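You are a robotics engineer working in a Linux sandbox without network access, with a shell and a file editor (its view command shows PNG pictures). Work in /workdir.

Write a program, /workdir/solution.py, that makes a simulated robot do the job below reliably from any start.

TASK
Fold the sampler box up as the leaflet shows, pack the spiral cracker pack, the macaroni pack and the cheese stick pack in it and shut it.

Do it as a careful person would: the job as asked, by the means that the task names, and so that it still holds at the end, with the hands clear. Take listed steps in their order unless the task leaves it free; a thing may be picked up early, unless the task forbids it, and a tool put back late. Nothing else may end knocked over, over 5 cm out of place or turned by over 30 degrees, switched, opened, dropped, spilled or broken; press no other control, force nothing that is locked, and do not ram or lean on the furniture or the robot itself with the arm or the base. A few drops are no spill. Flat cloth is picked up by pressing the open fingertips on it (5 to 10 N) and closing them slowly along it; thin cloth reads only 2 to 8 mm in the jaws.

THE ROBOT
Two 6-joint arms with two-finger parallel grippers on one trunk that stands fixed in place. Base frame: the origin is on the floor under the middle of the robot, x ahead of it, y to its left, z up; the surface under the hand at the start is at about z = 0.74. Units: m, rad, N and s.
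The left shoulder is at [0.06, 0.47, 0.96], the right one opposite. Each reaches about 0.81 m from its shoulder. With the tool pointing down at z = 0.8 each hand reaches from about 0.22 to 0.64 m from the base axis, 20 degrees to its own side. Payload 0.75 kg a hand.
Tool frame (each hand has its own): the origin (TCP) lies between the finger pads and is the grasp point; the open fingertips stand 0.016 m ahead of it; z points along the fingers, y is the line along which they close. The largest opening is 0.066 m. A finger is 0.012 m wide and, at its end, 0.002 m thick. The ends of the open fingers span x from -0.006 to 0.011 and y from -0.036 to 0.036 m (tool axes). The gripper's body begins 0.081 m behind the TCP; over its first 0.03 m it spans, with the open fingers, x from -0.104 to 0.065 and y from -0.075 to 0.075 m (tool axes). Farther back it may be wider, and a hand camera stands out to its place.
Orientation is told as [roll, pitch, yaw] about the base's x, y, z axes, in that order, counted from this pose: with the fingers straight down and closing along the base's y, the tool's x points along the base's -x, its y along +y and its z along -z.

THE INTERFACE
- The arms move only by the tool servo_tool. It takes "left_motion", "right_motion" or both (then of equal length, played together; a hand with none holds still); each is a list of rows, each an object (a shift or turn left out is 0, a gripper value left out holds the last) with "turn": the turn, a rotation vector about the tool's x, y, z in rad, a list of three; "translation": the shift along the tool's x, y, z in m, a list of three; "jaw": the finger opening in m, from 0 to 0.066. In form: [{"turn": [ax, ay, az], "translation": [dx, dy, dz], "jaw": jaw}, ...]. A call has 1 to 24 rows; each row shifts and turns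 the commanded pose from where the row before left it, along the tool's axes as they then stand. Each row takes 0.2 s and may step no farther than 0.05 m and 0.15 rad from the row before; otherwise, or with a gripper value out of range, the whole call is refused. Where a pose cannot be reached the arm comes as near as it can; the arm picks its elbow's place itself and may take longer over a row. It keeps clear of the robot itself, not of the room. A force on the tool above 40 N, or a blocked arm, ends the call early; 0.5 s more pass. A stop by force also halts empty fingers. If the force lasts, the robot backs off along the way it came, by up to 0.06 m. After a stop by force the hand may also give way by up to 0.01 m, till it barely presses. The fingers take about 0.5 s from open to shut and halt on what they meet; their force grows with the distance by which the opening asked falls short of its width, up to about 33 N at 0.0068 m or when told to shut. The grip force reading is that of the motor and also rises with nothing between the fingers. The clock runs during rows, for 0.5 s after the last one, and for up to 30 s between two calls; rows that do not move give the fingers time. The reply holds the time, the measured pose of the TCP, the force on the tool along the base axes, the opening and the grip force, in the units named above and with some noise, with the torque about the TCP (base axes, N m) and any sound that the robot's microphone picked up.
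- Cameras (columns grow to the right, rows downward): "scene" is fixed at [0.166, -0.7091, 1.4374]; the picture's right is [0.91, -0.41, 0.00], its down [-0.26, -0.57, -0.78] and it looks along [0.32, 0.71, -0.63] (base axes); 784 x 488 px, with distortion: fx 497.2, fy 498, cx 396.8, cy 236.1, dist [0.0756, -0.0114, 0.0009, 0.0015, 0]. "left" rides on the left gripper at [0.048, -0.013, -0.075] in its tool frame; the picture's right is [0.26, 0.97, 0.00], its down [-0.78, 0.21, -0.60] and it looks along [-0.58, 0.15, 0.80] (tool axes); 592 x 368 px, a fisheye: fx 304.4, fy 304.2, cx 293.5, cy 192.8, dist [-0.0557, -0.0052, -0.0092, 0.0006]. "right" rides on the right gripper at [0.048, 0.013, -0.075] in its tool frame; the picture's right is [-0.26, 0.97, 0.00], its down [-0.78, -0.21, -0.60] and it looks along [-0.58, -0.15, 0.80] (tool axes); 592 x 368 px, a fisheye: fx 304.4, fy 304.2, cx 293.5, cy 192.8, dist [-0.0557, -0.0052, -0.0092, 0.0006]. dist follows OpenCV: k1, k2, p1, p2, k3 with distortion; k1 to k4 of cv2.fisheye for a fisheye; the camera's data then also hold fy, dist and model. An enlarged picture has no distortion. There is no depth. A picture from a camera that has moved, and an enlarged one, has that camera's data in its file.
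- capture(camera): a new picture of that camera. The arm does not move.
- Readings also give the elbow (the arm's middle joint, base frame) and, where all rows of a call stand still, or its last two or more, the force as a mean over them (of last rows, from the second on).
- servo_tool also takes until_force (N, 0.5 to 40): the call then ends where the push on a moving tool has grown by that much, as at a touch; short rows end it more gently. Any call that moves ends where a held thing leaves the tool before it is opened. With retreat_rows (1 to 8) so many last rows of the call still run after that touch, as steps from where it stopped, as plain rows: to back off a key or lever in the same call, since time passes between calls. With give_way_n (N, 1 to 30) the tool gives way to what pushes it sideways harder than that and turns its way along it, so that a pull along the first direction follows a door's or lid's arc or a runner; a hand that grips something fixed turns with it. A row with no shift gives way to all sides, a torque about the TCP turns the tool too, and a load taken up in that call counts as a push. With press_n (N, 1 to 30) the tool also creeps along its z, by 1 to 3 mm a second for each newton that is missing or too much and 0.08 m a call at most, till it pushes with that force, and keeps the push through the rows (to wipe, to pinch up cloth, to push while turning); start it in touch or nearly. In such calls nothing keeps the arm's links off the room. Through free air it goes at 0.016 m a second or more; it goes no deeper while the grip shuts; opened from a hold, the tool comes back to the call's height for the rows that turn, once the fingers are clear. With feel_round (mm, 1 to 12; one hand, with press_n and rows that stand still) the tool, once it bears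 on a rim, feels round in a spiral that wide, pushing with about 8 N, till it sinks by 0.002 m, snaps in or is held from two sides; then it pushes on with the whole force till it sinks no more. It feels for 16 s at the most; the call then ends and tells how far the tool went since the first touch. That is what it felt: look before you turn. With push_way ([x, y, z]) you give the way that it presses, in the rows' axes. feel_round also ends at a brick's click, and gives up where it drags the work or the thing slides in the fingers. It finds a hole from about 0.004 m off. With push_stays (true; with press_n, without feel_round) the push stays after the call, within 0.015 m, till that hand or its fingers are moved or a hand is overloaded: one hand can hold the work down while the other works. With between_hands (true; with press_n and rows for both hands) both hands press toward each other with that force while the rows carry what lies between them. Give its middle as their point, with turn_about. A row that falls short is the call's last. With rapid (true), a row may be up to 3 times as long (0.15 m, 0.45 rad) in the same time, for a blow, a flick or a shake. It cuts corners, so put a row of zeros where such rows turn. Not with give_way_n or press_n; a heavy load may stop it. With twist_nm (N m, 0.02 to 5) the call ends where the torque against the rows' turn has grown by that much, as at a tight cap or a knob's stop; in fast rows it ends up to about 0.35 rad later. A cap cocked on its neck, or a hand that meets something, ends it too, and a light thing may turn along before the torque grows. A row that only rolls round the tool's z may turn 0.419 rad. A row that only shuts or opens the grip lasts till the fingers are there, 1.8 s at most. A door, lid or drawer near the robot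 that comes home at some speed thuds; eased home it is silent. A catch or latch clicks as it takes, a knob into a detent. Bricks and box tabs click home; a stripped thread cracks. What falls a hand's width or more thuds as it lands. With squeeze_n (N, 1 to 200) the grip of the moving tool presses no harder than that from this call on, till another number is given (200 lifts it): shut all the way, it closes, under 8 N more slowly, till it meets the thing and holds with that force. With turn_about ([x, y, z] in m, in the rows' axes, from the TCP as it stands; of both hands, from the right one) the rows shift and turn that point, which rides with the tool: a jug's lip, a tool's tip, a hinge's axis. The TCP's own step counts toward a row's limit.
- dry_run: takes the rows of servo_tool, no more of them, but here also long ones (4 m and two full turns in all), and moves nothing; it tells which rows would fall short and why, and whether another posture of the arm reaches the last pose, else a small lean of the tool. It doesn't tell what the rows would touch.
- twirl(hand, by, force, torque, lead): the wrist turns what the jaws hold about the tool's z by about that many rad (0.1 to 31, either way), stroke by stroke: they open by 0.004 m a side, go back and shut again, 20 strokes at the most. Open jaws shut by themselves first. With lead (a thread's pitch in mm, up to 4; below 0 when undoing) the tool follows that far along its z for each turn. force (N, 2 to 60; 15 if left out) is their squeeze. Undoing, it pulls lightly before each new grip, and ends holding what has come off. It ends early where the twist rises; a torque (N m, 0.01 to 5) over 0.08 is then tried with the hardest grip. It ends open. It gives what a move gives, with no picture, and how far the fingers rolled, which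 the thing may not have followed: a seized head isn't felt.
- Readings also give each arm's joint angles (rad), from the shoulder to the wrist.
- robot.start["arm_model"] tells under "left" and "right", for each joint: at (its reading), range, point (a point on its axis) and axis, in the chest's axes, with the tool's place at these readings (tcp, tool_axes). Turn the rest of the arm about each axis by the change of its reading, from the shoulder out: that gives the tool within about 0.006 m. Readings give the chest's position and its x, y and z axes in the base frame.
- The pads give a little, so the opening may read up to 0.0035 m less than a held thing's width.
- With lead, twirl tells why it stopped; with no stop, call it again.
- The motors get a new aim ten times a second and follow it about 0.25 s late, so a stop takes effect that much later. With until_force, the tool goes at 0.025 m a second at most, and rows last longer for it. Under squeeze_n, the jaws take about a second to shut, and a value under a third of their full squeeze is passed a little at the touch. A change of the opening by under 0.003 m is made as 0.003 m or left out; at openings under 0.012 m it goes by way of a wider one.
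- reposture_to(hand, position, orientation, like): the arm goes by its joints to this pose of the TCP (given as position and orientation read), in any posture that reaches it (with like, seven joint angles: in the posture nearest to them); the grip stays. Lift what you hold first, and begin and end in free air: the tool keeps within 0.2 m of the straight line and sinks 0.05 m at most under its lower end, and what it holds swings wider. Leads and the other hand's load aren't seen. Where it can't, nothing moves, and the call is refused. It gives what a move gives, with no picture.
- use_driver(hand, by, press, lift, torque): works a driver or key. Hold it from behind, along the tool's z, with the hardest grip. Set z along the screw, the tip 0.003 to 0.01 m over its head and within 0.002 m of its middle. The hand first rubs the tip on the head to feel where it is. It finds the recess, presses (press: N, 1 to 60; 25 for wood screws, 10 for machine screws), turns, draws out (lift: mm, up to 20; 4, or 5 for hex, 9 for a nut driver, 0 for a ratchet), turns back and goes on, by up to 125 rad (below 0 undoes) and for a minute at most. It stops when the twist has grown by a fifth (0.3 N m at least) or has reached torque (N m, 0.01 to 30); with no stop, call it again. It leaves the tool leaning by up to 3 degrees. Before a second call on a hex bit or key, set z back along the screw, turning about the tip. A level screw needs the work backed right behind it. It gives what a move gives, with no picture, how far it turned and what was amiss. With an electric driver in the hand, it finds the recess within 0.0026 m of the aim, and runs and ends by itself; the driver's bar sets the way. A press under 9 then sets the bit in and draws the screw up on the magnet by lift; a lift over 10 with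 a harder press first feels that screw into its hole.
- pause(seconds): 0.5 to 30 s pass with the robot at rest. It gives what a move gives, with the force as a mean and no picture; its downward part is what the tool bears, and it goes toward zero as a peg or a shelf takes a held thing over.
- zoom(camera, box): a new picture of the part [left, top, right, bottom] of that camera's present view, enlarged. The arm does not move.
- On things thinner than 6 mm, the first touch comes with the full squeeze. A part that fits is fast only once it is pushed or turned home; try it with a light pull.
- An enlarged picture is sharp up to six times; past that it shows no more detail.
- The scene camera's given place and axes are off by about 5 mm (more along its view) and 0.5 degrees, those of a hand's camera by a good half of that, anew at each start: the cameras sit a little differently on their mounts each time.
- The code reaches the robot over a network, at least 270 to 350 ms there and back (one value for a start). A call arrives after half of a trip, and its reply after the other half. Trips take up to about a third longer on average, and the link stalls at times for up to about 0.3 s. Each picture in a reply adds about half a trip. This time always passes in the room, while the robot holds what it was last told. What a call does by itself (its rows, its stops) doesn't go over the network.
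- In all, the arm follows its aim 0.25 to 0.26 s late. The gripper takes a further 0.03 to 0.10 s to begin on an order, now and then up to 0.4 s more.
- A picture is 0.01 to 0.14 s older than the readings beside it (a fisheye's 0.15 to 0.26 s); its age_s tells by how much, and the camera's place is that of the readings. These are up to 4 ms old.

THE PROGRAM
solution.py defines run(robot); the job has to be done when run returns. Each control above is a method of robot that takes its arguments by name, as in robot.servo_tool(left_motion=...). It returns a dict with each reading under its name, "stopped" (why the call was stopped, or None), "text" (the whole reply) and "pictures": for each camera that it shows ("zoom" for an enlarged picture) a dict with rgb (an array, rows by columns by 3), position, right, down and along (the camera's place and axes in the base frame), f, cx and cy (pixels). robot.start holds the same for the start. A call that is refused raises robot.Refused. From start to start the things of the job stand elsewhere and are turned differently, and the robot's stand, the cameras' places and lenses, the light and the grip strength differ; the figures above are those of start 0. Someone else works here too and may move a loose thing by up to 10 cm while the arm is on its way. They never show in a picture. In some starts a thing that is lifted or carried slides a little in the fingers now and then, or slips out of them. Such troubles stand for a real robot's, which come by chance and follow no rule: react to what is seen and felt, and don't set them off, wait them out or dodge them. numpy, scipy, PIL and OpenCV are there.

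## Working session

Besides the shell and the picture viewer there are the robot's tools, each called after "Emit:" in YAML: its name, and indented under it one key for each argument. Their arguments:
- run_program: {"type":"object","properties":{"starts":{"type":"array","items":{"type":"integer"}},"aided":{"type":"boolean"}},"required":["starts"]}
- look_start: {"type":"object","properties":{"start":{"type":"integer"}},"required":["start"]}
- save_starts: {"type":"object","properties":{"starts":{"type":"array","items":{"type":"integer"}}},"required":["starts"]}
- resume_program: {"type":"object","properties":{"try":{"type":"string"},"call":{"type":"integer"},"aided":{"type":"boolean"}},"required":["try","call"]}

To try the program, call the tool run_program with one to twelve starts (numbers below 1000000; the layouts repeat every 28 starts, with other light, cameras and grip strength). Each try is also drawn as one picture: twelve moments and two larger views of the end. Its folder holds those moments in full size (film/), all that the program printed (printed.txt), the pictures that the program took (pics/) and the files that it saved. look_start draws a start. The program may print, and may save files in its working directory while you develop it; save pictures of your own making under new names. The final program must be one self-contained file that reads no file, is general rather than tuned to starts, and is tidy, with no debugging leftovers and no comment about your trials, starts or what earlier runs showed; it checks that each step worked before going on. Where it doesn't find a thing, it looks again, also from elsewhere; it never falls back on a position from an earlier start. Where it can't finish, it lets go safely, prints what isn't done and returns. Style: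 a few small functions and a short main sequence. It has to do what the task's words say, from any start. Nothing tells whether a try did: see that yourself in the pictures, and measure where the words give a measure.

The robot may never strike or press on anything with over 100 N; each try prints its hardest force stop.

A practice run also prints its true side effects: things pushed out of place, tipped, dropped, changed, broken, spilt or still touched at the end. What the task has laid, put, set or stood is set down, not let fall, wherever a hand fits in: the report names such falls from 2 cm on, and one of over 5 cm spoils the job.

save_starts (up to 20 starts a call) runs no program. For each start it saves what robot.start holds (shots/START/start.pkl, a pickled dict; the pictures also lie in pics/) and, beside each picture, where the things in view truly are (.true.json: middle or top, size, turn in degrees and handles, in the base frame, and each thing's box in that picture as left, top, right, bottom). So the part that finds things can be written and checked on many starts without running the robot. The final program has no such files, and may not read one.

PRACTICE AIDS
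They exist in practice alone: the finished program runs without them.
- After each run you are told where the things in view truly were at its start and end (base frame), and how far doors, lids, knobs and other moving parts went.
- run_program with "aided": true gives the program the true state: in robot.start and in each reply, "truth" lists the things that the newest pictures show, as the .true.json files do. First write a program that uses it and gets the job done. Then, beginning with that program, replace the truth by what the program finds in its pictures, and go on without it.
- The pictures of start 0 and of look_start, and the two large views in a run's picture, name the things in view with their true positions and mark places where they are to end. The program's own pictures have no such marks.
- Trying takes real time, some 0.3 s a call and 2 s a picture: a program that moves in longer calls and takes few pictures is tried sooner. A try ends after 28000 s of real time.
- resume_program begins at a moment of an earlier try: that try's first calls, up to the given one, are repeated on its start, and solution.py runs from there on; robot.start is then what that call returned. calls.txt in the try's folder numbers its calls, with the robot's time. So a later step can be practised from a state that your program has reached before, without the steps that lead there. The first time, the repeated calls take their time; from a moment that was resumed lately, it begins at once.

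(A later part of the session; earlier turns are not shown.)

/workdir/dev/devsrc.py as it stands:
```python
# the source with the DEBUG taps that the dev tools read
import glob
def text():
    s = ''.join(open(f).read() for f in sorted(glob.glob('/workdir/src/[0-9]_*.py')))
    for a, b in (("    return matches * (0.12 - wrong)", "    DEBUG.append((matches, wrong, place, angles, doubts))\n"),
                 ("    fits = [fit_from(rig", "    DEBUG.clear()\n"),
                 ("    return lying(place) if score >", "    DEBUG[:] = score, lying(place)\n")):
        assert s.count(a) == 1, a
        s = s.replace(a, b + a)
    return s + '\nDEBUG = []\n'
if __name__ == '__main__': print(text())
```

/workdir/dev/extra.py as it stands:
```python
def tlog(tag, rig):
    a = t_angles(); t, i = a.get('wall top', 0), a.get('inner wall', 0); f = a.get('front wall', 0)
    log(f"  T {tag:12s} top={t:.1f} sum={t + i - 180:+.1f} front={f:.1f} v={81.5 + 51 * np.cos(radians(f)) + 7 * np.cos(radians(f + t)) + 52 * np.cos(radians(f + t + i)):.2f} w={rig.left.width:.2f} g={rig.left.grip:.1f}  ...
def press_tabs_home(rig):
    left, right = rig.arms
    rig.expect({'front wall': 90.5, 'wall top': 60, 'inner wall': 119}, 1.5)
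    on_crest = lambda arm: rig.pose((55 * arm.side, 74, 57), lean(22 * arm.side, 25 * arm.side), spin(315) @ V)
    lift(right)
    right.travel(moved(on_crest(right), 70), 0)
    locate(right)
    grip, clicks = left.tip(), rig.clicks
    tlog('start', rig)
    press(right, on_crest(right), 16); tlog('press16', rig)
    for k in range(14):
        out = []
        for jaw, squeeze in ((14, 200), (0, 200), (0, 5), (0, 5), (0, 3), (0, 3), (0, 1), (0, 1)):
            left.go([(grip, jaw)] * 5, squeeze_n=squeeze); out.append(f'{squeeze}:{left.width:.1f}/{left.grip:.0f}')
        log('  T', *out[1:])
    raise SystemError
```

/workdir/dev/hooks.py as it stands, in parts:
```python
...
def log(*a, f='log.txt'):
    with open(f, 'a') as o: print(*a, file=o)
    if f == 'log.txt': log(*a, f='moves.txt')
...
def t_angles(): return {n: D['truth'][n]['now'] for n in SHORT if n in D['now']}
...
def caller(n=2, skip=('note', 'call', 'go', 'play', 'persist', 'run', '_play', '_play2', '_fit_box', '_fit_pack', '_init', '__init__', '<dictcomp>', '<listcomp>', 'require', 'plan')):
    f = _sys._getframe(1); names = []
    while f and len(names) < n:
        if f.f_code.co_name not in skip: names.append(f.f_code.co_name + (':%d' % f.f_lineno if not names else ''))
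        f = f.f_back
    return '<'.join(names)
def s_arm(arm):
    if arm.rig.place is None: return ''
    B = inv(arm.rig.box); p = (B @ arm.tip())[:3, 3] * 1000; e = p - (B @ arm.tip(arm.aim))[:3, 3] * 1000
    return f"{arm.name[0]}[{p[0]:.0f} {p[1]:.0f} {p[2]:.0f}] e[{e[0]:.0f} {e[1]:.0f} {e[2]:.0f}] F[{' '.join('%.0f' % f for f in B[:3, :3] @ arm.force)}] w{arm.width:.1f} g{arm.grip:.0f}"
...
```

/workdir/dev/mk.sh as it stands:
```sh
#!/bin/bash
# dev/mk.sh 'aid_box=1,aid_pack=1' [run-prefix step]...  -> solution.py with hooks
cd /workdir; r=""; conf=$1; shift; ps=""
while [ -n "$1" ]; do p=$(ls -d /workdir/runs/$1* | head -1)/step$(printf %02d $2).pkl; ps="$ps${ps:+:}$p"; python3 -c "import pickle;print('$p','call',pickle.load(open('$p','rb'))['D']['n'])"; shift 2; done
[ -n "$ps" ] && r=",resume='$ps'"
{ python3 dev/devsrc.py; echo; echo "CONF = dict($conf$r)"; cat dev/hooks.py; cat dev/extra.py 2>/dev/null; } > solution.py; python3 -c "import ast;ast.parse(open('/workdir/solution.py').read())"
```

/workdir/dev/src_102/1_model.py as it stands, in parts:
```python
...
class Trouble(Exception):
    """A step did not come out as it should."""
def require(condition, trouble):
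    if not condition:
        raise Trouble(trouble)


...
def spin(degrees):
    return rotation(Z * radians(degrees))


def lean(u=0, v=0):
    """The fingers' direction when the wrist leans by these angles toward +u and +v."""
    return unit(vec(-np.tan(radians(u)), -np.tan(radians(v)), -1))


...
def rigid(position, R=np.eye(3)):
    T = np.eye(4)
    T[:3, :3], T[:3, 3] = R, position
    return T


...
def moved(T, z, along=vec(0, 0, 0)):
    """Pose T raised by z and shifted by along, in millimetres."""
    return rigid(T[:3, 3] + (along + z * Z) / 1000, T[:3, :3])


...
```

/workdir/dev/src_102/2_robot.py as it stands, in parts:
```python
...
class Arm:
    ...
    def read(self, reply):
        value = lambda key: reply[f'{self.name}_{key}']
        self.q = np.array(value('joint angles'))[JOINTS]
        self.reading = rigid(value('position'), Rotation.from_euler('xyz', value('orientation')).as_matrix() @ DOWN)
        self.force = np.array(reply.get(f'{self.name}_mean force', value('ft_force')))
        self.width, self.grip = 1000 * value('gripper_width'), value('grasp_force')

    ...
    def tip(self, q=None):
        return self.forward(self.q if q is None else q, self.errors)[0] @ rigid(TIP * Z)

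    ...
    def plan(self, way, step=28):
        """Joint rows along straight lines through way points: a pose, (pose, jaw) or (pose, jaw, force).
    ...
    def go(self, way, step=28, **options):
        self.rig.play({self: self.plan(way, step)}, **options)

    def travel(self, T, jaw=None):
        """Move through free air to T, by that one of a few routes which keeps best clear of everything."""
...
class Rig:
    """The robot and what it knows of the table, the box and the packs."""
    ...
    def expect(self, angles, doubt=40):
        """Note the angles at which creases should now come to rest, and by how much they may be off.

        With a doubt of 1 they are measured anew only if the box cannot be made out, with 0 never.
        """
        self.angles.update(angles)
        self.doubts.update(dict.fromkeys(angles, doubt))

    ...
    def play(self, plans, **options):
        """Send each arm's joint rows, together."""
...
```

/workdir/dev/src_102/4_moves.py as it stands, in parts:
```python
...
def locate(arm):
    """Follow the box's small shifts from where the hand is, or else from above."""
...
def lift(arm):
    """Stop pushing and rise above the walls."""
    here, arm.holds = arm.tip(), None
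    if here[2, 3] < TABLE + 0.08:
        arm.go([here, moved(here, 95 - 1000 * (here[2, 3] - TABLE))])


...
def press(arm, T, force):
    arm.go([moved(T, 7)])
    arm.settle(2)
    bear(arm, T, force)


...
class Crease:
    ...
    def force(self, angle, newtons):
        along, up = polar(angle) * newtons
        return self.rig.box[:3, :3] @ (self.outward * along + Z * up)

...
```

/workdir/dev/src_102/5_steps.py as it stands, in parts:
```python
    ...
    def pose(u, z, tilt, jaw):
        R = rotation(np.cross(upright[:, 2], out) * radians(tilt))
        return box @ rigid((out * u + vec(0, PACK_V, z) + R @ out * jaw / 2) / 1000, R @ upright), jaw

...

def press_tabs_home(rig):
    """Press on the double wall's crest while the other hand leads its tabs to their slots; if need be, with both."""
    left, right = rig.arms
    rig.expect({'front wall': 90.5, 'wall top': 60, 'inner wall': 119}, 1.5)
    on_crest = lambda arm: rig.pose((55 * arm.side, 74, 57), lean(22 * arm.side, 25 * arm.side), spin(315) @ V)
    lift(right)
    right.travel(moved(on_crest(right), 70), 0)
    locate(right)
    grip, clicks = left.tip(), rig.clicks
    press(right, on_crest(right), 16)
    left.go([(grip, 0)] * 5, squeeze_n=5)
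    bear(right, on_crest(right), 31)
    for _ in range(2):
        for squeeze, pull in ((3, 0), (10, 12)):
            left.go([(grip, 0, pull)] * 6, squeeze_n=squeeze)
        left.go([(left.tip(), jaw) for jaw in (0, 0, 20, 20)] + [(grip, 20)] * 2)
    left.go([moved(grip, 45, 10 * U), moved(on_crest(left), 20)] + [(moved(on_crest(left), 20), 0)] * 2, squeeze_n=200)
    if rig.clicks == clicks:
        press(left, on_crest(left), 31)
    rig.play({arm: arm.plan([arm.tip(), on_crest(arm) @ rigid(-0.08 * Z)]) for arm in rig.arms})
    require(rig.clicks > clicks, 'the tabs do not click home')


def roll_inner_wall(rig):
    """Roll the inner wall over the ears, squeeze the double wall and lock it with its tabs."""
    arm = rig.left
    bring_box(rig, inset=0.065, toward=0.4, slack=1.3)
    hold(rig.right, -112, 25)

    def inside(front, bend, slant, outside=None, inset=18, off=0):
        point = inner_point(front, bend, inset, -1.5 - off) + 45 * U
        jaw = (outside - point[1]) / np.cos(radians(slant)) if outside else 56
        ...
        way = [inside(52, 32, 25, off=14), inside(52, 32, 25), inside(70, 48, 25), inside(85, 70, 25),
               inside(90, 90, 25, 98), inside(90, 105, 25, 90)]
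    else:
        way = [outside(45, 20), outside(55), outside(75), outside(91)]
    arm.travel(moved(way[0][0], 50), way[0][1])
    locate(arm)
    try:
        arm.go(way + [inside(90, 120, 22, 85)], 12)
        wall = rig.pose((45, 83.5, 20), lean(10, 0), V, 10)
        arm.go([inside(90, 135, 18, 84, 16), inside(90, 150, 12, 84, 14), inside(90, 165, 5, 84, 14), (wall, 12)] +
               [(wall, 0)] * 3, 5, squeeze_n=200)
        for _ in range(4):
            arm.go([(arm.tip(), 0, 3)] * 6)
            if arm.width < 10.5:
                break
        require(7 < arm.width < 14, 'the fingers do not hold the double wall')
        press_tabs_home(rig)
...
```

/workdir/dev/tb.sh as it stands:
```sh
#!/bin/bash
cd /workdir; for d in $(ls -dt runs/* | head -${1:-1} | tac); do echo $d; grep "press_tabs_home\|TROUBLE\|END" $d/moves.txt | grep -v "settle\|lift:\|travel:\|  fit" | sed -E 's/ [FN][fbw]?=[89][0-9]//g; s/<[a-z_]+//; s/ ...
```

```bash
cd /workdir; grep -B9 "press_tabs_home" runs/102_start263/moves.txt | grep "roll_inner_wall:15\(2[6-9]\|3[0-5]\)" | cut -c1-110 | sed -E 's/ [FN][fbw]?=[89][0-9]//g'; python3 - <<'EOF'
s = open('dev/extra.py').read()
s = s[:s.index('    press(right, on_crest(right), 16)')] + '''    for k in range(12):
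        out = []
        for jaw, squeeze in ((20, 200), (0, 200), (0, 5), (5, 200), (0, 200), (0, 5), (7, 5), (0, 5), (0, 3)):
            left.go([(grip, jaw)] * 4, squeeze_n=squeeze); out.append(f'j{jaw},{squeeze}:{left.width:.1f}/{left.grip:.0f}')
        log('  T', *out[1:])
    raise SystemError
'''
open('dev/extra.py','w').write(s)
EOF
dev/mk.sh 'aid_box=0,aid_pack=0,until=10,stop=1' 102_start263 9 102_start262 9 102_start267 9 102_start261 9 >/dev/null
```

```text
321 roll_inner_wall:1527<lock_front l[49 68 44] e[4 -1 4] F[-4 4 5] w36.8 g0 | fr
322 roll_inner_wall:1529<lock_front l[49 74 30] e[4 -4 10] F[-3 3 11] w12.2 g29 |
323 roll_inner_wall:1532<lock_front l[50 76 30] e[0 1 0] F[-6 5 1] w10.3 g24 | fr
359 roll_inner_wall:1527<lock_front l[46 72 37] e[1 4 -2] F[-4 6 3] w36.3 g1 | fr
360 roll_inner_wall:1529<lock_front l[47 80 22] e[2 1 2] F[-5 5 4] w8.0 g26 | fro
361 roll_inner_wall:1532<lock_front l[47 80 21] e[0 -0 -1] F[3 -3 13] w8.0 g27 | 
398 roll_inner_wall:1527<lock_front l[46 73 36] e[1 4 -4] F[-6 6 4] w36.1 g1 | fr
399 roll_inner_wall:1529<lock_front l[47 81 21] e[2 2 1] F[-5 5 5] w8.0 g23 | fro
400 roll_inner_wall:1532<lock_front l[47 81 21] e[-0 0 0] F[-1 0 10] w8.0 g24 | f
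439 roll_inner_wall:1527<lock_front l[47 72 39] e[2 4 -1] F[-4 5 2] w37.0 g1 | fr
440 roll_inner_wall:1529<lock_front l[48 79 24] e[3 1 4] F[-5 5 7] w8.3 g19 | fro
441 roll_inner_wall:1532<lock_front l[48 79 24] e[0 -0 0] F[-3 2 9] w8.3 g19 | fr
```

Emit:
resume_program:
  try: "runs/102_start263"
  call: 318
  aided: true

```text
start 263: the program ran to its end; ended at 963 s after 117 calls; force stops 0; side effects: sampler front is still touched; sampler inner is still touched; picture: runs/112_start263/film.png
truly, at the start (base frame, m): sampler box middle [0.332, 0.138, 0.741], turned 166.0 degrees; spiral cracker pack middle [0.491, 0.38, 0.754], turned -154.0 degrees; sampler box inside top [0.331, 0.136, 0.743], turned 166.0 degrees; macaroni pack middle [0.349, 0.496, 0.754], turned -29.0 degrees; cheese stick pack middle [0.324, -0.259, 0.754], turned -139.0 degrees; sampler box back wall middle [0.305, 0.034, 0.741], turned to -0.0 degrees (shut 90.0, open 0.0); sampler box lid middle [0.28, -0.065, 0.741], turned to -0.0 degrees (shut 90.0, open 0.0); sampler box right back ear middle [0.197, 0.062, 0.741], turned to 0.0 degrees (shut 90.0, open 0.0); sampler box right lid wing middle [0.181, -0.043, 0.741], turned to 0.0 degrees (shut 90.0, open 0.0); sampler box left back ear middle [0.414, 0.006, 0.741], turned to 0.0 degrees (shut 90.0, open 0.0); sampler box left lid wing middle [0.378, -0.094, 0.741], turned to 0.0 degrees (shut 90.0, open 0.0); sampler box lid flap middle [0.256, -0.159, 0.741], turned to 0.0 degrees (shut 90.0, open 0.0); sampler box right side middle [0.223, 0.165, 0.741], turned to -0.0 degrees (shut 90.0, open 0.0); sampler box left side middle [0.441, 0.11, 0.741], turned to -0.0 degrees (shut 90.0, open 0.0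); sampler box leaflet middle [0.585, 0.047, 0.89], turned -91.0 degrees; sampler box front wall middle [0.359, 0.242, 0.741], turned to -0.0 degrees (shut 90.0, open 0.0)
truly, at the end (base frame, m): sampler box middle [0.391, 0.028, 0.742], turned 180.0 degrees; spiral cracker pack middle [0.491, 0.38, 0.754], turned -154.0 degrees; sampler box inside top [0.391, 0.026, 0.743], turned 180.0 degrees; macaroni pack middle [0.349, 0.496, 0.754], turned -29.0 degrees; cheese stick pack middle [0.329, -0.413, 0.754], turned -142.0 degrees; sampler box left front ear middle [0.448, 0.106, 0.766], turned to 90.0 degrees (shut 90.0, open 0.0); sampler box wall top middle [0.391, 0.106, 0.795], turned to 50.1 degrees (shut 90.0, open 0.0); sampler box inner wall middle [0.391, 0.101, 0.772], turned to 122.9 degrees (shut 90.0, open 0.0); sampler box front wall middle [0.391, 0.109, 0.767], turned to 90.5 degrees (shut 90.0, open 0.0); sampler box left side middle [0.477, 0.027, 0.767], turned to 91.8 degrees (shut 90.0, open 0.0); sampler box right front ear middle [0.335, 0.106, 0.766], turned to 90.0 degrees (shut 90.0, open 0.0); sampler box right side middle [0.306, 0.028, 0.767], turned to 91.8 degrees (shut 90.0, open 0.0); sampler box leaflet middle [0.591, 0.047, 0.89], turned -92.0 degrees; sampler box left back ear middle [0.448, -0.049, 0.766], turned to 92.7 degrees (shut 90.0, open 0.0); sampler box right back ear middle [0.334, -0.05, 0.766], turned to 91.1 degrees (shut 90.0, open 0.0); sampler box back wall middle [0.391, -0.08, 0.742], turned to -0.0 degrees (shut 90.0, open 0.0)
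truly, parts that move: sampler box back wall turns from 90 (shut) to 0 (open) degrees: -0 at the start, -1.7 to 0.5 on the way, -0 at the end; sampler box lid turns from 90 (shut) to 0 (open) degrees: -0 at the start, -0.3 to 0.4 on the way, -0.3 at the end; sampler box right back ear turns from 90 (shut) to 0 (open) degrees: 0 at the start, 0 to 92 on the way, 91.1 at the end; sampler box right lid wing turns from 90 (shut) to 0 (open) degrees: 0 at the start, 0 to 0.4 on the way, 0.3 at the end; sampler box left back ear turns from 90 (shut) to 0 (open) degrees: 0 at the start, 0 to 93.8 on the way, 92.7 at the end; sampler box left lid wing turns from 90 (shut) to 0 (open) degrees: 0 at the start, 0 to 0.3 on the way, 0.3 at the end; sampler box lid flap turns from 90 (shut) to 0 (open) degrees: 0 at the start, 0 to 0 on the way, 0 at the end; sampler box right side turns from 90 (shut) to 0 (open) degrees: -0 at the start, -0 to 91.9 on the way, 91.8 at the end
stopped
```

```bash
cd /workdir; grep "  T \|TROUB" $(ls -dt runs/* | head -1)/log.txt | cut -c1-170
```

```text
  T start        top=56.4 sum=-1.1 front=90.6 v=74.64 w=7.80 g=29.7 Fr=1 Fl=1 clicks=0
  T j0,200:8.3/33 j0,5:9.4/7 j5,200:8.7/17 j0,200:7.8/33 j0,5:9.2/6 j7,5:9.2/7 j0,5:9.2/7 j0,3:9.7/4
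  T j0,200:8.5/33 j0,5:9.7/7 j5,200:8.7/18 j0,200:7.8/33 j0,5:9.2/7 j7,5:9.2/7 j0,5:9.2/7 j0,3:9.9/5
  T j0,200:8.5/33 j0,5:9.4/8 j5,200:9.0/18 j0,200:8.0/34 j0,5:9.2/7 j7,5:9.2/8 j0,5:9.2/7 j0,3:9.7/5
  T j0,200:8.5/30 j0,5:9.7/8 j5,200:9.0/17 j0,200:8.3/33 j0,5:9.2/7 j7,5:9.2/7 j0,5:9.2/8 j0,3:9.7/4
  T j0,200:8.5/33 j0,5:9.7/7 j5,200:9.0/18 j0,200:8.3/34 j0,5:9.2/7 j7,5:9.2/7 j0,5:9.2/7 j0,3:9.7/4
  T j0,200:8.5/30 j0,5:9.7/8 j5,200:8.7/19 j0,200:8.3/33 j0,5:9.4/7 j7,5:9.4/7 j0,5:9.4/7 j0,3:9.9/4
  T j0,200:8.5/33 j0,5:9.9/7 j5,200:8.7/19 j0,200:8.3/33 j0,5:9.4/8 j7,5:9.4/7 j0,5:9.4/7 j0,3:9.9/5
  T j0,200:8.5/33 j0,5:9.7/7 j5,200:9.0/17 j0,200:8.3/33 j0,5:9.4/7 j7,5:9.4/7 j0,5:9.4/8 j0,3:9.9/4
  T j0,200:8.5/32 j0,5:9.7/7 j5,200:8.7/18 j0,200:8.3/33 j0,5:9.4/7 j7,5:9.4/7 j0,5:9.4/6 j0,3:9.9/4
  T j0,200:8.5/33 j0,5:9.7/8 j5,200:8.7/17 j0,200:8.3/33 j0,5:9.4/7 j7,5:9.4/8 j0,5:9.4/8 j0,3:9.9/5
  T j0,200:8.5/33 j0,5:9.7/7 j5,200:9.0/18 j0,200:8.3/33 j0,5:9.4/7 j7,5:9.4/7 j0,5:9.4/7 j0,3:9.9/4
  T j0,200:8.5/32 j0,5:9.7/7 j5,200:8.7/19 j0,200:8.3/33 j0,5:9.4/7 j7,5:9.4/8 j0,5:9.4/7 j0,3:9.9/5
```

```bash
cd /workdir; python3 - <<'EOF'
s = open('dev/extra.py').read()
s = s[:s.index('    for k in range(12)')] + '''    press(right, on_crest(right), 12); tlog('press12', rig)
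    for k in range(12):
        out = []
        for jaw, squeeze in (((14, 12, 16)[k % 3], 200), (0, 200 if k < 8 else 3), (7.5, 5), (7.5, 3), (7.5, 1)):
            left.go([(grip, jaw)] * 5, squeeze_n=squeeze); out.append(f'j{jaw},{squeeze}:{left.width:.1f}/{left.grip:.0f}')
        log('  T', *out[1:], t_angles().get('wall top'))
    raise SystemError
'''
open('dev/extra.py','w').write(s)
EOF
dev/mk.sh 'aid_box=0,aid_pack=0,until=10,stop=1' 102_start263 9 102_start262 9 102_start267 9 102_start261 9 >/dev/null
```

```text
(no output)
```

Emit:
resume_program:
  try: "runs/102_start263"
  call: 318
  aided: true

```text
start 263: the program ran to its end; ended at 908 s after 72 calls; force stops 0; side effects: sampler front is still touched; sampler roll is still touched; sampler inner is still touched; picture: runs/113_start263/film.png
truly, at the start (base frame, m): sampler box middle [0.332, 0.138, 0.741], turned 166.0 degrees; spiral cracker pack middle [0.491, 0.38, 0.754], turned -154.0 degrees; sampler box inside top [0.331, 0.136, 0.743], turned 166.0 degrees; macaroni pack middle [0.349, 0.496, 0.754], turned -29.0 degrees; cheese stick pack middle [0.324, -0.259, 0.754], turned -139.0 degrees; sampler box back wall middle [0.305, 0.034, 0.741], turned to -0.0 degrees (shut 90.0, open 0.0); sampler box lid middle [0.28, -0.065, 0.741], turned to -0.0 degrees (shut 90.0, open 0.0); sampler box right back ear middle [0.197, 0.062, 0.741], turned to 0.0 degrees (shut 90.0, open 0.0); sampler box right lid wing middle [0.181, -0.043, 0.741], turned to 0.0 degrees (shut 90.0, open 0.0); sampler box left back ear middle [0.414, 0.006, 0.741], turned to 0.0 degrees (shut 90.0, open 0.0); sampler box left lid wing middle [0.378, -0.094, 0.741], turned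 to 0.0 degrees (shut 90.0, open 0.0); sampler box lid flap middle [0.256, -0.159, 0.741], turned to 0.0 degrees (shut 90.0, open 0.0); sampler box right side middle [0.223, 0.165, 0.741], turned to -0.0 degrees (shut 90.0, open 0.0); sampler box left side middle [0.441, 0.11, 0.741], turned to -0.0 degrees (shut 90.0, open 0.0); sampler box leaflet middle [0.585, 0.047, 0.89], turned -91.0 degrees; sampler box front wall middle [0.359, 0.242, 0.741], turned to -0.0 degrees (shut 90.0, open 0.0)
truly, at the end (base frame, m): sampler box middle [0.39, 0.034, 0.742], turned -179.0 degrees; spiral cracker pack middle [0.491, 0.38, 0.754], turned -154.0 degrees; sampler box inside top [0.39, 0.032, 0.743], turned -179.0 degrees; macaroni pack middle [0.349, 0.496, 0.754], turned -29.0 degrees; cheese stick pack middle [0.329, -0.413, 0.754], turned -142.0 degrees; sampler box left front ear middle [0.445, 0.113, 0.766], turned to 89.7 degrees (shut 90.0, open 0.0); sampler box right front ear middle [0.332, 0.112, 0.766], turned to 89.7 degrees (shut 90.0, open 0.0); sampler box wall top middle [0.389, 0.113, 0.794], turned to 57.7 degrees (shut 90.0, open 0.0); sampler box inner wall middle [0.389, 0.108, 0.771], turned to 116.6 degrees (shut 90.0, open 0.0); sampler box front wall middle [0.389, 0.116, 0.767], turned to 90.1 degrees (shut 90.0, open 0.0); sampler box right side middle [0.304, 0.033, 0.768], turned to 91.7 degrees (shut 90.0, open 0.0); sampler box left side middle [0.476, 0.036, 0.768], turned to 91.7 degrees (shut 90.0, open 0.0); sampler box right back ear middle [0.334, -0.044, 0.767], turned to 91.7 degrees (shut 90.0, open 0.0); sampler box left back ear middle [0.449, -0.042, 0.767], turned to 93.1 degrees (shut 90.0, open 0.0); sampler box leaflet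 middle [0.591, 0.046, 0.89], turned -92.0 degrees; sampler box back wall middle [0.392, -0.073, 0.742], turned to -0.6 degrees (shut 90.0, open 0.0)
truly, parts that move: sampler box back wall turns from 90 (shut) to 0 (open) degrees: -0 at the start, -1.7 to -0 on the way, -0.6 at the end; sampler box lid turns from 90 (shut) to 0 (open) degrees: -0 at the start, -0.3 to 0.4 on the way, -0.3 at the end; sampler box right back ear turns from 90 (shut) to 0 (open) degrees: 0 at the start, 0 to 92 on the way, 91.7 at the end; sampler box right lid wing turns from 90 (shut) to 0 (open) degrees: 0 at the start, 0 to 0.4 on the way, 0.3 at the end; sampler box left back ear turns from 90 (shut) to 0 (open) degrees: 0 at the start, 0 to 93.8 on the way, 93.1 at the end; sampler box left lid wing turns from 90 (shut) to 0 (open) degrees: 0 at the start, 0 to 0.3 on the way, 0.3 at the end; sampler box lid flap turns from 90 (shut) to 0 (open) degrees: 0 at the start, 0 to 0 on the way, 0 at the end; sampler box right side turns from 90 (shut) to 0 (open) degrees: -0 at the start, -0 to 91.9 on the way, 91.7 at the end
stopped
```

```bash
cd /workdir; grep "  T \|TROUB" $(ls -dt runs/* | head -1)/log.txt | cut -c1-170
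```

```text
  T start        top=57.1 sum=-0.8 front=90.6 v=74.87 w=7.80 g=33.2 Fr=0 Fl=1 clicks=0
  T press12      top=57.8 sum=-0.6 front=90.6 v=75.00 w=7.80 g=32.7 Fr=10 Fl=1 clicks=0
  T j0,200:8.5/12 j7.5,5:8.5/12 j7.5,3:8.5/12 j7.5,1:8.5/12 59.5
  T j0,200:8.0/33 j7.5,5:8.0/32 j7.5,3:8.0/33 j7.5,1:8.0/33 60.2
  T j0,200:8.0/33 j7.5,5:8.0/33 j7.5,3:8.0/32 j7.5,1:8.0/33 60.4
  T j0,200:8.5/13 j7.5,5:8.5/12 j7.5,3:8.5/12 j7.5,1:8.5/12 60.3
  T j0,200:8.0/33 j7.5,5:8.0/33 j7.5,3:8.0/32 j7.5,1:8.0/33 60.6
  T j0,200:8.0/33 j7.5,5:8.0/34 j7.5,3:8.0/32 j7.5,1:8.0/33 60.2
  T j0,200:8.5/12 j7.5,5:8.5/12 j7.5,3:8.5/13 j7.5,1:8.5/13 59.9
  T j0,200:8.0/31 j7.5,5:8.0/31 j7.5,3:8.0/31 j7.5,1:8.0/31 59.9
  T j0,3:13.8/2 j7.5,5:8.0/29 j7.5,3:8.0/30 j7.5,1:8.0/30 59.4
  T j0,3:9.7/3 j7.5,5:9.7/3 j7.5,3:9.7/3 j7.5,1:9.7/3 57.8
  T j0,3:8.3/17 j7.5,5:8.3/18 j7.5,3:8.3/17 j7.5,1:8.3/17 59.5
  T j0,3:14.0/2 j7.5,5:10.8/3 j7.5,3:10.8/3 j7.5,1:10.8/3 57.7
```

```bash
cd /workdir; python3 - <<'EOF'
s = open('dev/extra.py').read()
s = s[:s.index('    for k in range(12)')] + '''    for k in range(12):
        out = []
        remedy = ((4, 4, 0, 0, 0, 0), (5, 5, 5, 0, 0, 0), (3.5, 3.5, 3.5, 3.5), (0, 0, 0, 0))[k // 3]
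        for jaws, squeeze in (([(14, 12, 14)[k % 3]] * 4, 200), ([0] * 5, 200), (remedy, 5), ([0] * 4, 3), ([0] * 4, 1)):
            left.go([(grip, jaw) for jaw in jaws], squeeze_n=squeeze); out.append(f'j{jaws[0]},{squeeze}:{left.width:.1f}/{left.grip:.0f}')
        log('  T', *out[1:], t_angles().get('wall top'))
    raise SystemError
'''
open('dev/extra.py','w').write(s)
EOF
dev/mk.sh 'aid_box=0,aid_pack=0,until=10,stop=1' 102_start263 9 102_start262 9 102_start267 9 102_start261 9 >/dev/null
```

```text
(no output)
```

Emit:
resume_program:
  try: "runs/102_start263"
  call: 318
  aided: true

```text
start 263: the program ran to its end; ended at 895 s after 74 calls; force stops 0; side effects: sampler front is still touched; sampler roll is still touched; sampler inner is still touched; picture: runs/114_start263/film.png
truly, at the start (base frame, m): sampler box middle [0.332, 0.138, 0.741], turned 166.0 degrees; spiral cracker pack middle [0.491, 0.38, 0.754], turned -154.0 degrees; sampler box inside top [0.331, 0.136, 0.743], turned 166.0 degrees; macaroni pack middle [0.349, 0.496, 0.754], turned -29.0 degrees; cheese stick pack middle [0.324, -0.259, 0.754], turned -139.0 degrees; sampler box back wall middle [0.305, 0.034, 0.741], turned to -0.0 degrees (shut 90.0, open 0.0); sampler box lid middle [0.28, -0.065, 0.741], turned to -0.0 degrees (shut 90.0, open 0.0); sampler box right back ear middle [0.197, 0.062, 0.741], turned to 0.0 degrees (shut 90.0, open 0.0); sampler box right lid wing middle [0.181, -0.043, 0.741], turned to 0.0 degrees (shut 90.0, open 0.0); sampler box left back ear middle [0.414, 0.006, 0.741], turned to 0.0 degrees (shut 90.0, open 0.0); sampler box left lid wing middle [0.378, -0.094, 0.741], turned to 0.0 degrees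 (shut 90.0, open 0.0); sampler box lid flap middle [0.256, -0.159, 0.741], turned to 0.0 degrees (shut 90.0, open 0.0); sampler box right side middle [0.223, 0.165, 0.741], turned to -0.0 degrees (shut 90.0, open 0.0); sampler box left side middle [0.441, 0.11, 0.741], turned to -0.0 degrees (shut 90.0, open 0.0); sampler box leaflet middle [0.585, 0.047, 0.89], turned -91.0 degrees; sampler box front wall middle [0.359, 0.242, 0.741], turned to -0.0 degrees (shut 90.0, open 0.0)
truly, at the end (base frame, m): sampler box middle [0.389, 0.03, 0.742], turned 179.0 degrees; spiral cracker pack middle [0.491, 0.38, 0.754], turned -154.0 degrees; sampler box inside top [0.389, 0.028, 0.743], turned 179.0 degrees; macaroni pack middle [0.349, 0.496, 0.754], turned -29.0 degrees; cheese stick pack middle [0.329, -0.413, 0.754], turned -142.0 degrees; sampler box left front ear middle [0.448, 0.107, 0.766], turned to 89.6 degrees (shut 90.0, open 0.0); sampler box right front ear middle [0.335, 0.11, 0.766], turned to 89.6 degrees (shut 90.0, open 0.0); sampler box wall top middle [0.391, 0.109, 0.794], turned to 69.1 degrees (shut 90.0, open 0.0); sampler box inner wall middle [0.391, 0.105, 0.77], turned to 109.5 degrees (shut 90.0, open 0.0); sampler box front wall middle [0.391, 0.112, 0.767], turned to 89.9 degrees (shut 90.0, open 0.0); sampler box right side middle [0.303, 0.032, 0.767], turned to 91.6 degrees (shut 90.0, open 0.0); sampler box left side middle [0.475, 0.028, 0.767], turned to 91.6 degrees (shut 90.0, open 0.0); sampler box right back ear middle [0.33, -0.046, 0.767], turned to 91.8 degrees (shut 90.0, open 0.0); sampler box left back ear middle [0.445, -0.048, 0.767], turned to 93.1 degrees (shut 90.0, open 0.0); sampler box leaflet middle [0.593,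 0.047, 0.89], turned -92.0 degrees; sampler box back wall middle [0.387, -0.077, 0.742], turned to -0.3 degrees (shut 90.0, open 0.0)
truly, parts that move: sampler box back wall turns from 90 (shut) to 0 (open) degrees: -0 at the start, -2 to -0 on the way, -0.3 at the end; sampler box lid turns from 90 (shut) to 0 (open) degrees: -0 at the start, -0.3 to 0.4 on the way, -0.3 at the end; sampler box right back ear turns from 90 (shut) to 0 (open) degrees: 0 at the start, 0 to 92 on the way, 91.8 at the end; sampler box right lid wing turns from 90 (shut) to 0 (open) degrees: 0 at the start, 0 to 0.4 on the way, 0.3 at the end; sampler box left back ear turns from 90 (shut) to 0 (open) degrees: 0 at the start, 0 to 93.8 on the way, 93.1 at the end; sampler box left lid wing turns from 90 (shut) to 0 (open) degrees: 0 at the start, 0 to 0.3 on the way, 0.3 at the end; sampler box lid flap turns from 90 (shut) to 0 (open) degrees: 0 at the start, 0 to 0 on the way, 0 at the end; sampler box right side turns from 90 (shut) to 0 (open) degrees: -0 at the start, -0 to 91.9 on the way, 91.6 at the end
stopped
```

```bash
cd /workdir; grep "  T \|TROUB" $(ls -dt runs/* | head -1)/log.txt | cut -c1-170
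```

```text
  T start        top=57.3 sum=-0.7 front=90.6 v=74.95 w=7.80 g=33.5 Fr=0 Fl=1 clicks=0
  T press12      top=58.0 sum=-0.6 front=90.6 v=74.99 w=7.80 g=33.5 Fr=16 Fl=0 clicks=0
  T j0,200:8.5/11 j4,5:8.5/11 j0,3:8.5/11 j0,1:8.5/11 60.3
  T j0,200:8.3/25 j4,5:8.3/26 j0,3:8.3/26 j0,1:8.3/25 63.4
  T j0,200:8.3/33 j4,5:9.0/7 j0,3:9.2/4 j0,1:9.2/3 66.4
  T j0,200:8.3/33 j5,5:9.0/7 j0,3:9.2/5 j0,1:9.4/4 69.0
  T j0,200:8.3/33 j5,5:9.0/7 j0,3:9.4/5 j0,1:9.4/4 69.0
  T j0,200:8.5/26 j5,5:9.0/7 j0,3:9.2/4 j0,1:9.4/4 69.1
  T j0,200:8.3/32 j3.5,5:9.0/6 j0,3:9.4/5 j0,1:9.7/4 69.0
  T j0,200:8.5/25 j3.5,5:9.0/7 j0,3:9.4/5 j0,1:9.7/3 69.1
  T j0,200:8.3/31 j3.5,5:9.0/7 j0,3:9.4/4 j0,1:9.7/4 69.0
  T j0,200:8.3/33 j0,5:9.0/8 j0,3:9.4/4 j0,1:9.7/3 69.3
  T j0,200:8.5/27 j0,5:9.0/7 j0,3:9.4/5 j0,1:9.7/4 69.2
  T j0,200:8.3/33 j0,5:9.0/7 j0,3:9.4/4 j0,1:9.7/4 69.1
```

```bash
cd /workdir; python3 - <<'EOF'
import sys; sys.path.insert(0, 'dev')
s = open('src/5_steps.py').read()
a, b = s.index('def press_tabs_home'), s.index('def roll_inner_wall')
s = s[:a] + '''def grip_lightly(arm):
    """Ease the grip on the double wall, taking it anew where the jaws do not give."""
    grip = arm.tip()
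    for _ in range(4):
        arm.go([(grip, 0)] * 5, squeeze_n=5)
        if arm.grip < 10:
            return grip
        arm.go([(grip, 20)] * 4 + [(grip, 0)] * 6, squeeze_n=200)
    raise Trouble('the grip on the double wall does not ease')


def press_tabs_home(rig):
    """Press on the double wall's crest while the left hand leads its tabs to their slots, then with both hands.

    The left hand slides off the wall slowly: let go at once, the tabs would jump out of the slots' mouths.
    """
    left, right = rig.arms
    rig.expect({'front wall': 90.5, 'wall top': 60, 'inner wall': 119}, 1.5)
    crests = {left: ((48, 74, 57), lean(6, 6)), right: ((-55, 74, 57), lean(-22, -25))}
    on_crest = lambda arm: rig.pose(*crests[arm], spin(315) @ V)
    lift(right)
    right.travel(moved(on_crest(right), 70), 0)
    locate(right)
    grip, clicks = grip_lightly(left), rig.clicks
    press(right, on_crest(right), 31)
    for squeeze, pull in ((5, 10), (3, 8), (1, 0)):
        left.go([(grip, 0, pull)] * 5, squeeze_n=squeeze)
    left.go([moved(grip, 50, 12 * U)], 3)
    left.go([moved(on_crest(left), 20)], squeeze_n=200)
    press(left, on_crest(left), 25)
    rig.play({arm: arm.plan([arm.tip(), on_crest(arm) @ rigid(-0.08 * Z)]) for arm in rig.arms})
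    require(rig.clicks > clicks, 'the tabs do not click home')


''' + s[b:]
s = s.replace("wall = rig.pose((45, 83.5, 20), lean(10, 0), V, 10)", "wall = rig.pose((43, 83.5, 20), lean(7, 0), V, 10)")
open('src/5_steps.py', 'w').write(s)
EOF
cat > dev/extra.py <<'EOF'
def tlog(tag, rig):
    a = t_angles(); t, i = a.get('wall top', 0), a.get('inner wall', 0); f = a.get('front wall', 0)
    log(f"  T {tag:28s} top={t:.1f} front={f:.1f} v={81.5 + 51 * np.cos(radians(f)) + 7 * np.cos(radians(f + t)) + 52 * np.cos(radians(f + t + i)):.2f} {s_arm(rig.left)} Fr={rig.right.force[2]:.0f} clicks={rig.clicks}")
_old_play = Rig.play
def _play2(rig, plans, **kw):
    try: _old_play(rig, plans, **kw)
    finally:
        c = caller(3)
        if 'press_tabs_home' in c and 'settle' not in c and 'lift' not in c and 'travel' not in c: tlog(caller(1) + str(kw.get('squeeze_n', '')).rjust(4), rig)
Rig.play = _play2
EOF
dev/mk.sh 'aid_box=0,aid_pack=0,until=10' 102_start263 9 102_start262 9 102_start267 9 102_start261 9 >/dev/null
```

```text
(no output)
```

Emit:
resume_program:
  try: "runs/102_start263"
  call: 318
  aided: true

```text
start 263: the program ran to its end; ended at 816 s after 29 calls; force stops 0; side effects: none; picture: runs/115_start263/film.png
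truly, at the start (base frame, m): sampler box middle [0.332, 0.138, 0.741], turned 166.0 degrees; spiral cracker pack middle [0.491, 0.38, 0.754], turned -154.0 degrees; sampler box inside top [0.331, 0.136, 0.743], turned 166.0 degrees; macaroni pack middle [0.349, 0.496, 0.754], turned -29.0 degrees; cheese stick pack middle [0.324, -0.259, 0.754], turned -139.0 degrees; sampler box back wall middle [0.305, 0.034, 0.741], turned to -0.0 degrees (shut 90.0, open 0.0); sampler box lid middle [0.28, -0.065, 0.741], turned to -0.0 degrees (shut 90.0, open 0.0); sampler box right back ear middle [0.197, 0.062, 0.741], turned to 0.0 degrees (shut 90.0, open 0.0); sampler box right lid wing middle [0.181, -0.043, 0.741], turned to 0.0 degrees (shut 90.0, open 0.0); sampler box left back ear middle [0.414, 0.006, 0.741], turned to 0.0 degrees (shut 90.0, open 0.0); sampler box left lid wing middle [0.378, -0.094, 0.741], turned to 0.0 degrees (shut 90.0, open 0.0); sampler box lid flap middle [0.256, -0.159, 0.741], turned to 0.0 degrees (shut 90.0, open 0.0); sampler box right side middle [0.223, 0.165, 0.741], turned to -0.0 degrees (shut 90.0, open 0.0); sampler box left side middle [0.441, 0.11, 0.741], turned to -0.0 degrees (shut 90.0, open 0.0); sampler box leaflet middle [0.585, 0.047, 0.89], turned -91.0 degrees; sampler box front wall middle [0.359, 0.242, 0.741], turned to -0.0 degrees (shut 90.0, open 0.0)
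truly, at the end (base frame, m): sampler box middle [0.393, 0.032, 0.742], turned -179.0 degrees; spiral cracker pack middle [0.491, 0.38, 0.754], turned -154.0 degrees; sampler box inside top [0.393, 0.03, 0.743], turned -179.0 degrees; macaroni pack middle [0.349, 0.496, 0.754], turned -29.0 degrees; cheese stick pack middle [0.329, -0.413, 0.754], turned -142.0 degrees; sampler box wall top middle [0.391, 0.11, 0.792], turned to 92.7 degrees (shut 90.0, open 0.0); sampler box inner wall middle [0.391, 0.106, 0.767], turned to 86.5 degrees (shut 90.0, open 0.0); sampler box front wall middle [0.391, 0.114, 0.767], turned to 89.5 degrees (shut 90.0, open 0.0); sampler box right side middle [0.307, 0.03, 0.767], turned to 91.4 degrees (shut 90.0, open 0.0); sampler box right back ear middle [0.337, -0.047, 0.766], turned to 92.0 degrees (shut 90.0, open 0.0); sampler box left side middle [0.479, 0.034, 0.767], turned to 91.4 degrees (shut 90.0, open 0.0); sampler box left back ear middle [0.452, -0.043, 0.766], turned to 93.6 degrees (shut 90.0, open 0.0); sampler box back wall middle [0.395, -0.076, 0.742], turned to -0.1 degrees (shut 90.0, open 0.0); sampler box leaflet middle [0.586, 0.047, 0.89], turned -91.0 degrees; sampler box lid middle [0.398, -0.177, 0.741], turned to 0.0 degrees (shut 90.0, open 0.0); sampler box right lid wing middle [0.296, -0.183, 0.742], turned to 0.3 degrees (shut 90.0, open 0.0)
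truly, parts that move: sampler box back wall turns from 90 (shut) to 0 (open) degrees: -0 at the start, -1.5 to -0 on the way, -0.1 at the end; sampler box lid turns from 90 (shut) to 0 (open) degrees: -0 at the start, -0.3 to 0.4 on the way, 0 at the end; sampler box right back ear turns from 90 (shut) to 0 (open) degrees: 0 at the start, 0 to 92 on the way, 92 at the end; sampler box right lid wing turns from 90 (shut) to 0 (open) degrees: 0 at the start, 0 to 0.4 on the way, 0.3 at the end; sampler box left back ear turns from 90 (shut) to 0 (open) degrees: 0 at the start, 0 to 93.8 on the way, 93.6 at the end; sampler box left lid wing turns from 90 (shut) to 0 (open) degrees: 0 at the start, 0 to 0.3 on the way, 0.3 at the end; sampler box lid flap turns from 90 (shut) to 0 (open) degrees: 0 at the start, 0 to 0 on the way, 0 at the end; sampler box right side turns from 90 (shut) to 0 (open) degrees: -0 at the start, -0 to 91.9 on the way, 91.4 at the end
```

```bash
cd /workdir; grep "  T \|TROUB" $(ls -dt runs/* | head -1)/log.txt | cut -c1-170
```

```text
  T grip_lightly:1486   5        top=57.3 front=90.5 v=73.68 l[51 76 28] e[1 -2 1] F[-1 1 -1] w9.2 g7 Fr=0 clicks=0
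  T press:1037                   top=57.3 front=90.5 v=73.68 l[51 76 28] e[1 -2 1] F[-1 1 -2] w9.2 g7 Fr=2 clicks=0
  T bear:1026                    top=67.3 front=90.1 v=74.95 l[53 76 30] e[3 -2 2] F[-0 0 -5] w9.2 g8 Fr=30 clicks=0
  T press_tabs_home:1508   5     top=70.1 front=90.0 v=75.01 l[50 77 20] e[-0 -1 -8] F[5 -6 10] w9.2 g6 Fr=30 clicks=0
  T press_tabs_home:1508   3     top=70.6 front=89.9 v=74.99 l[49 79 19] e[-2 1 -9] F[3 -4 -1] w9.2 g4 Fr=32 clicks=0
  T press_tabs_home:1508   1     top=70.7 front=89.9 v=74.17 l[49 79 19] e[-2 1 -8] F[3 -3 -7] w9.7 g3 Fr=33 clicks=0
  T press_tabs_home:1509         top=71.1 front=89.8 v=73.70 l[61 78 74] e[-1 1 -3] F[1 -0 -3] w0.0 g25 Fr=31 clicks=0
  T press_tabs_home:1509         top=71.1 front=89.8 v=73.70 l[61 78 74] e[-1 1 -3] F[1 -0 -3] w0.0 g25 Fr=31 clicks=0
  T press_tabs_home:1510 200     top=72.1 front=89.6 v=73.76 l[46 74 73] e[-2 0 -4] F[6 -7 -2] w0.0 g26 Fr=35 clicks=0
  T press:1037                   top=72.3 front=89.6 v=73.75 l[46 74 63] e[-2 0 -1] F[-1 1 2] w0.0 g26 Fr=34 clicks=0
  T bear:1026                    top=93.9 front=90.5 v=74.98 l[46 73 54] e[-2 -1 -3] F[2 -5 25] w0.0 g26 Fr=33 clicks=2
  T press_tabs_home:1512         top=92.7 front=89.5 v=73.77 l[55 84 132] e[-1 2 -4] F[2 -1 -4] w0.0 g26 Fr=-2 clicks=2
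```

```bash
cd /workdir; dev/mk.sh 'aid_box=0,aid_pack=0,until=10'; grep -c "resume=" solution.py
```

```text
0
```

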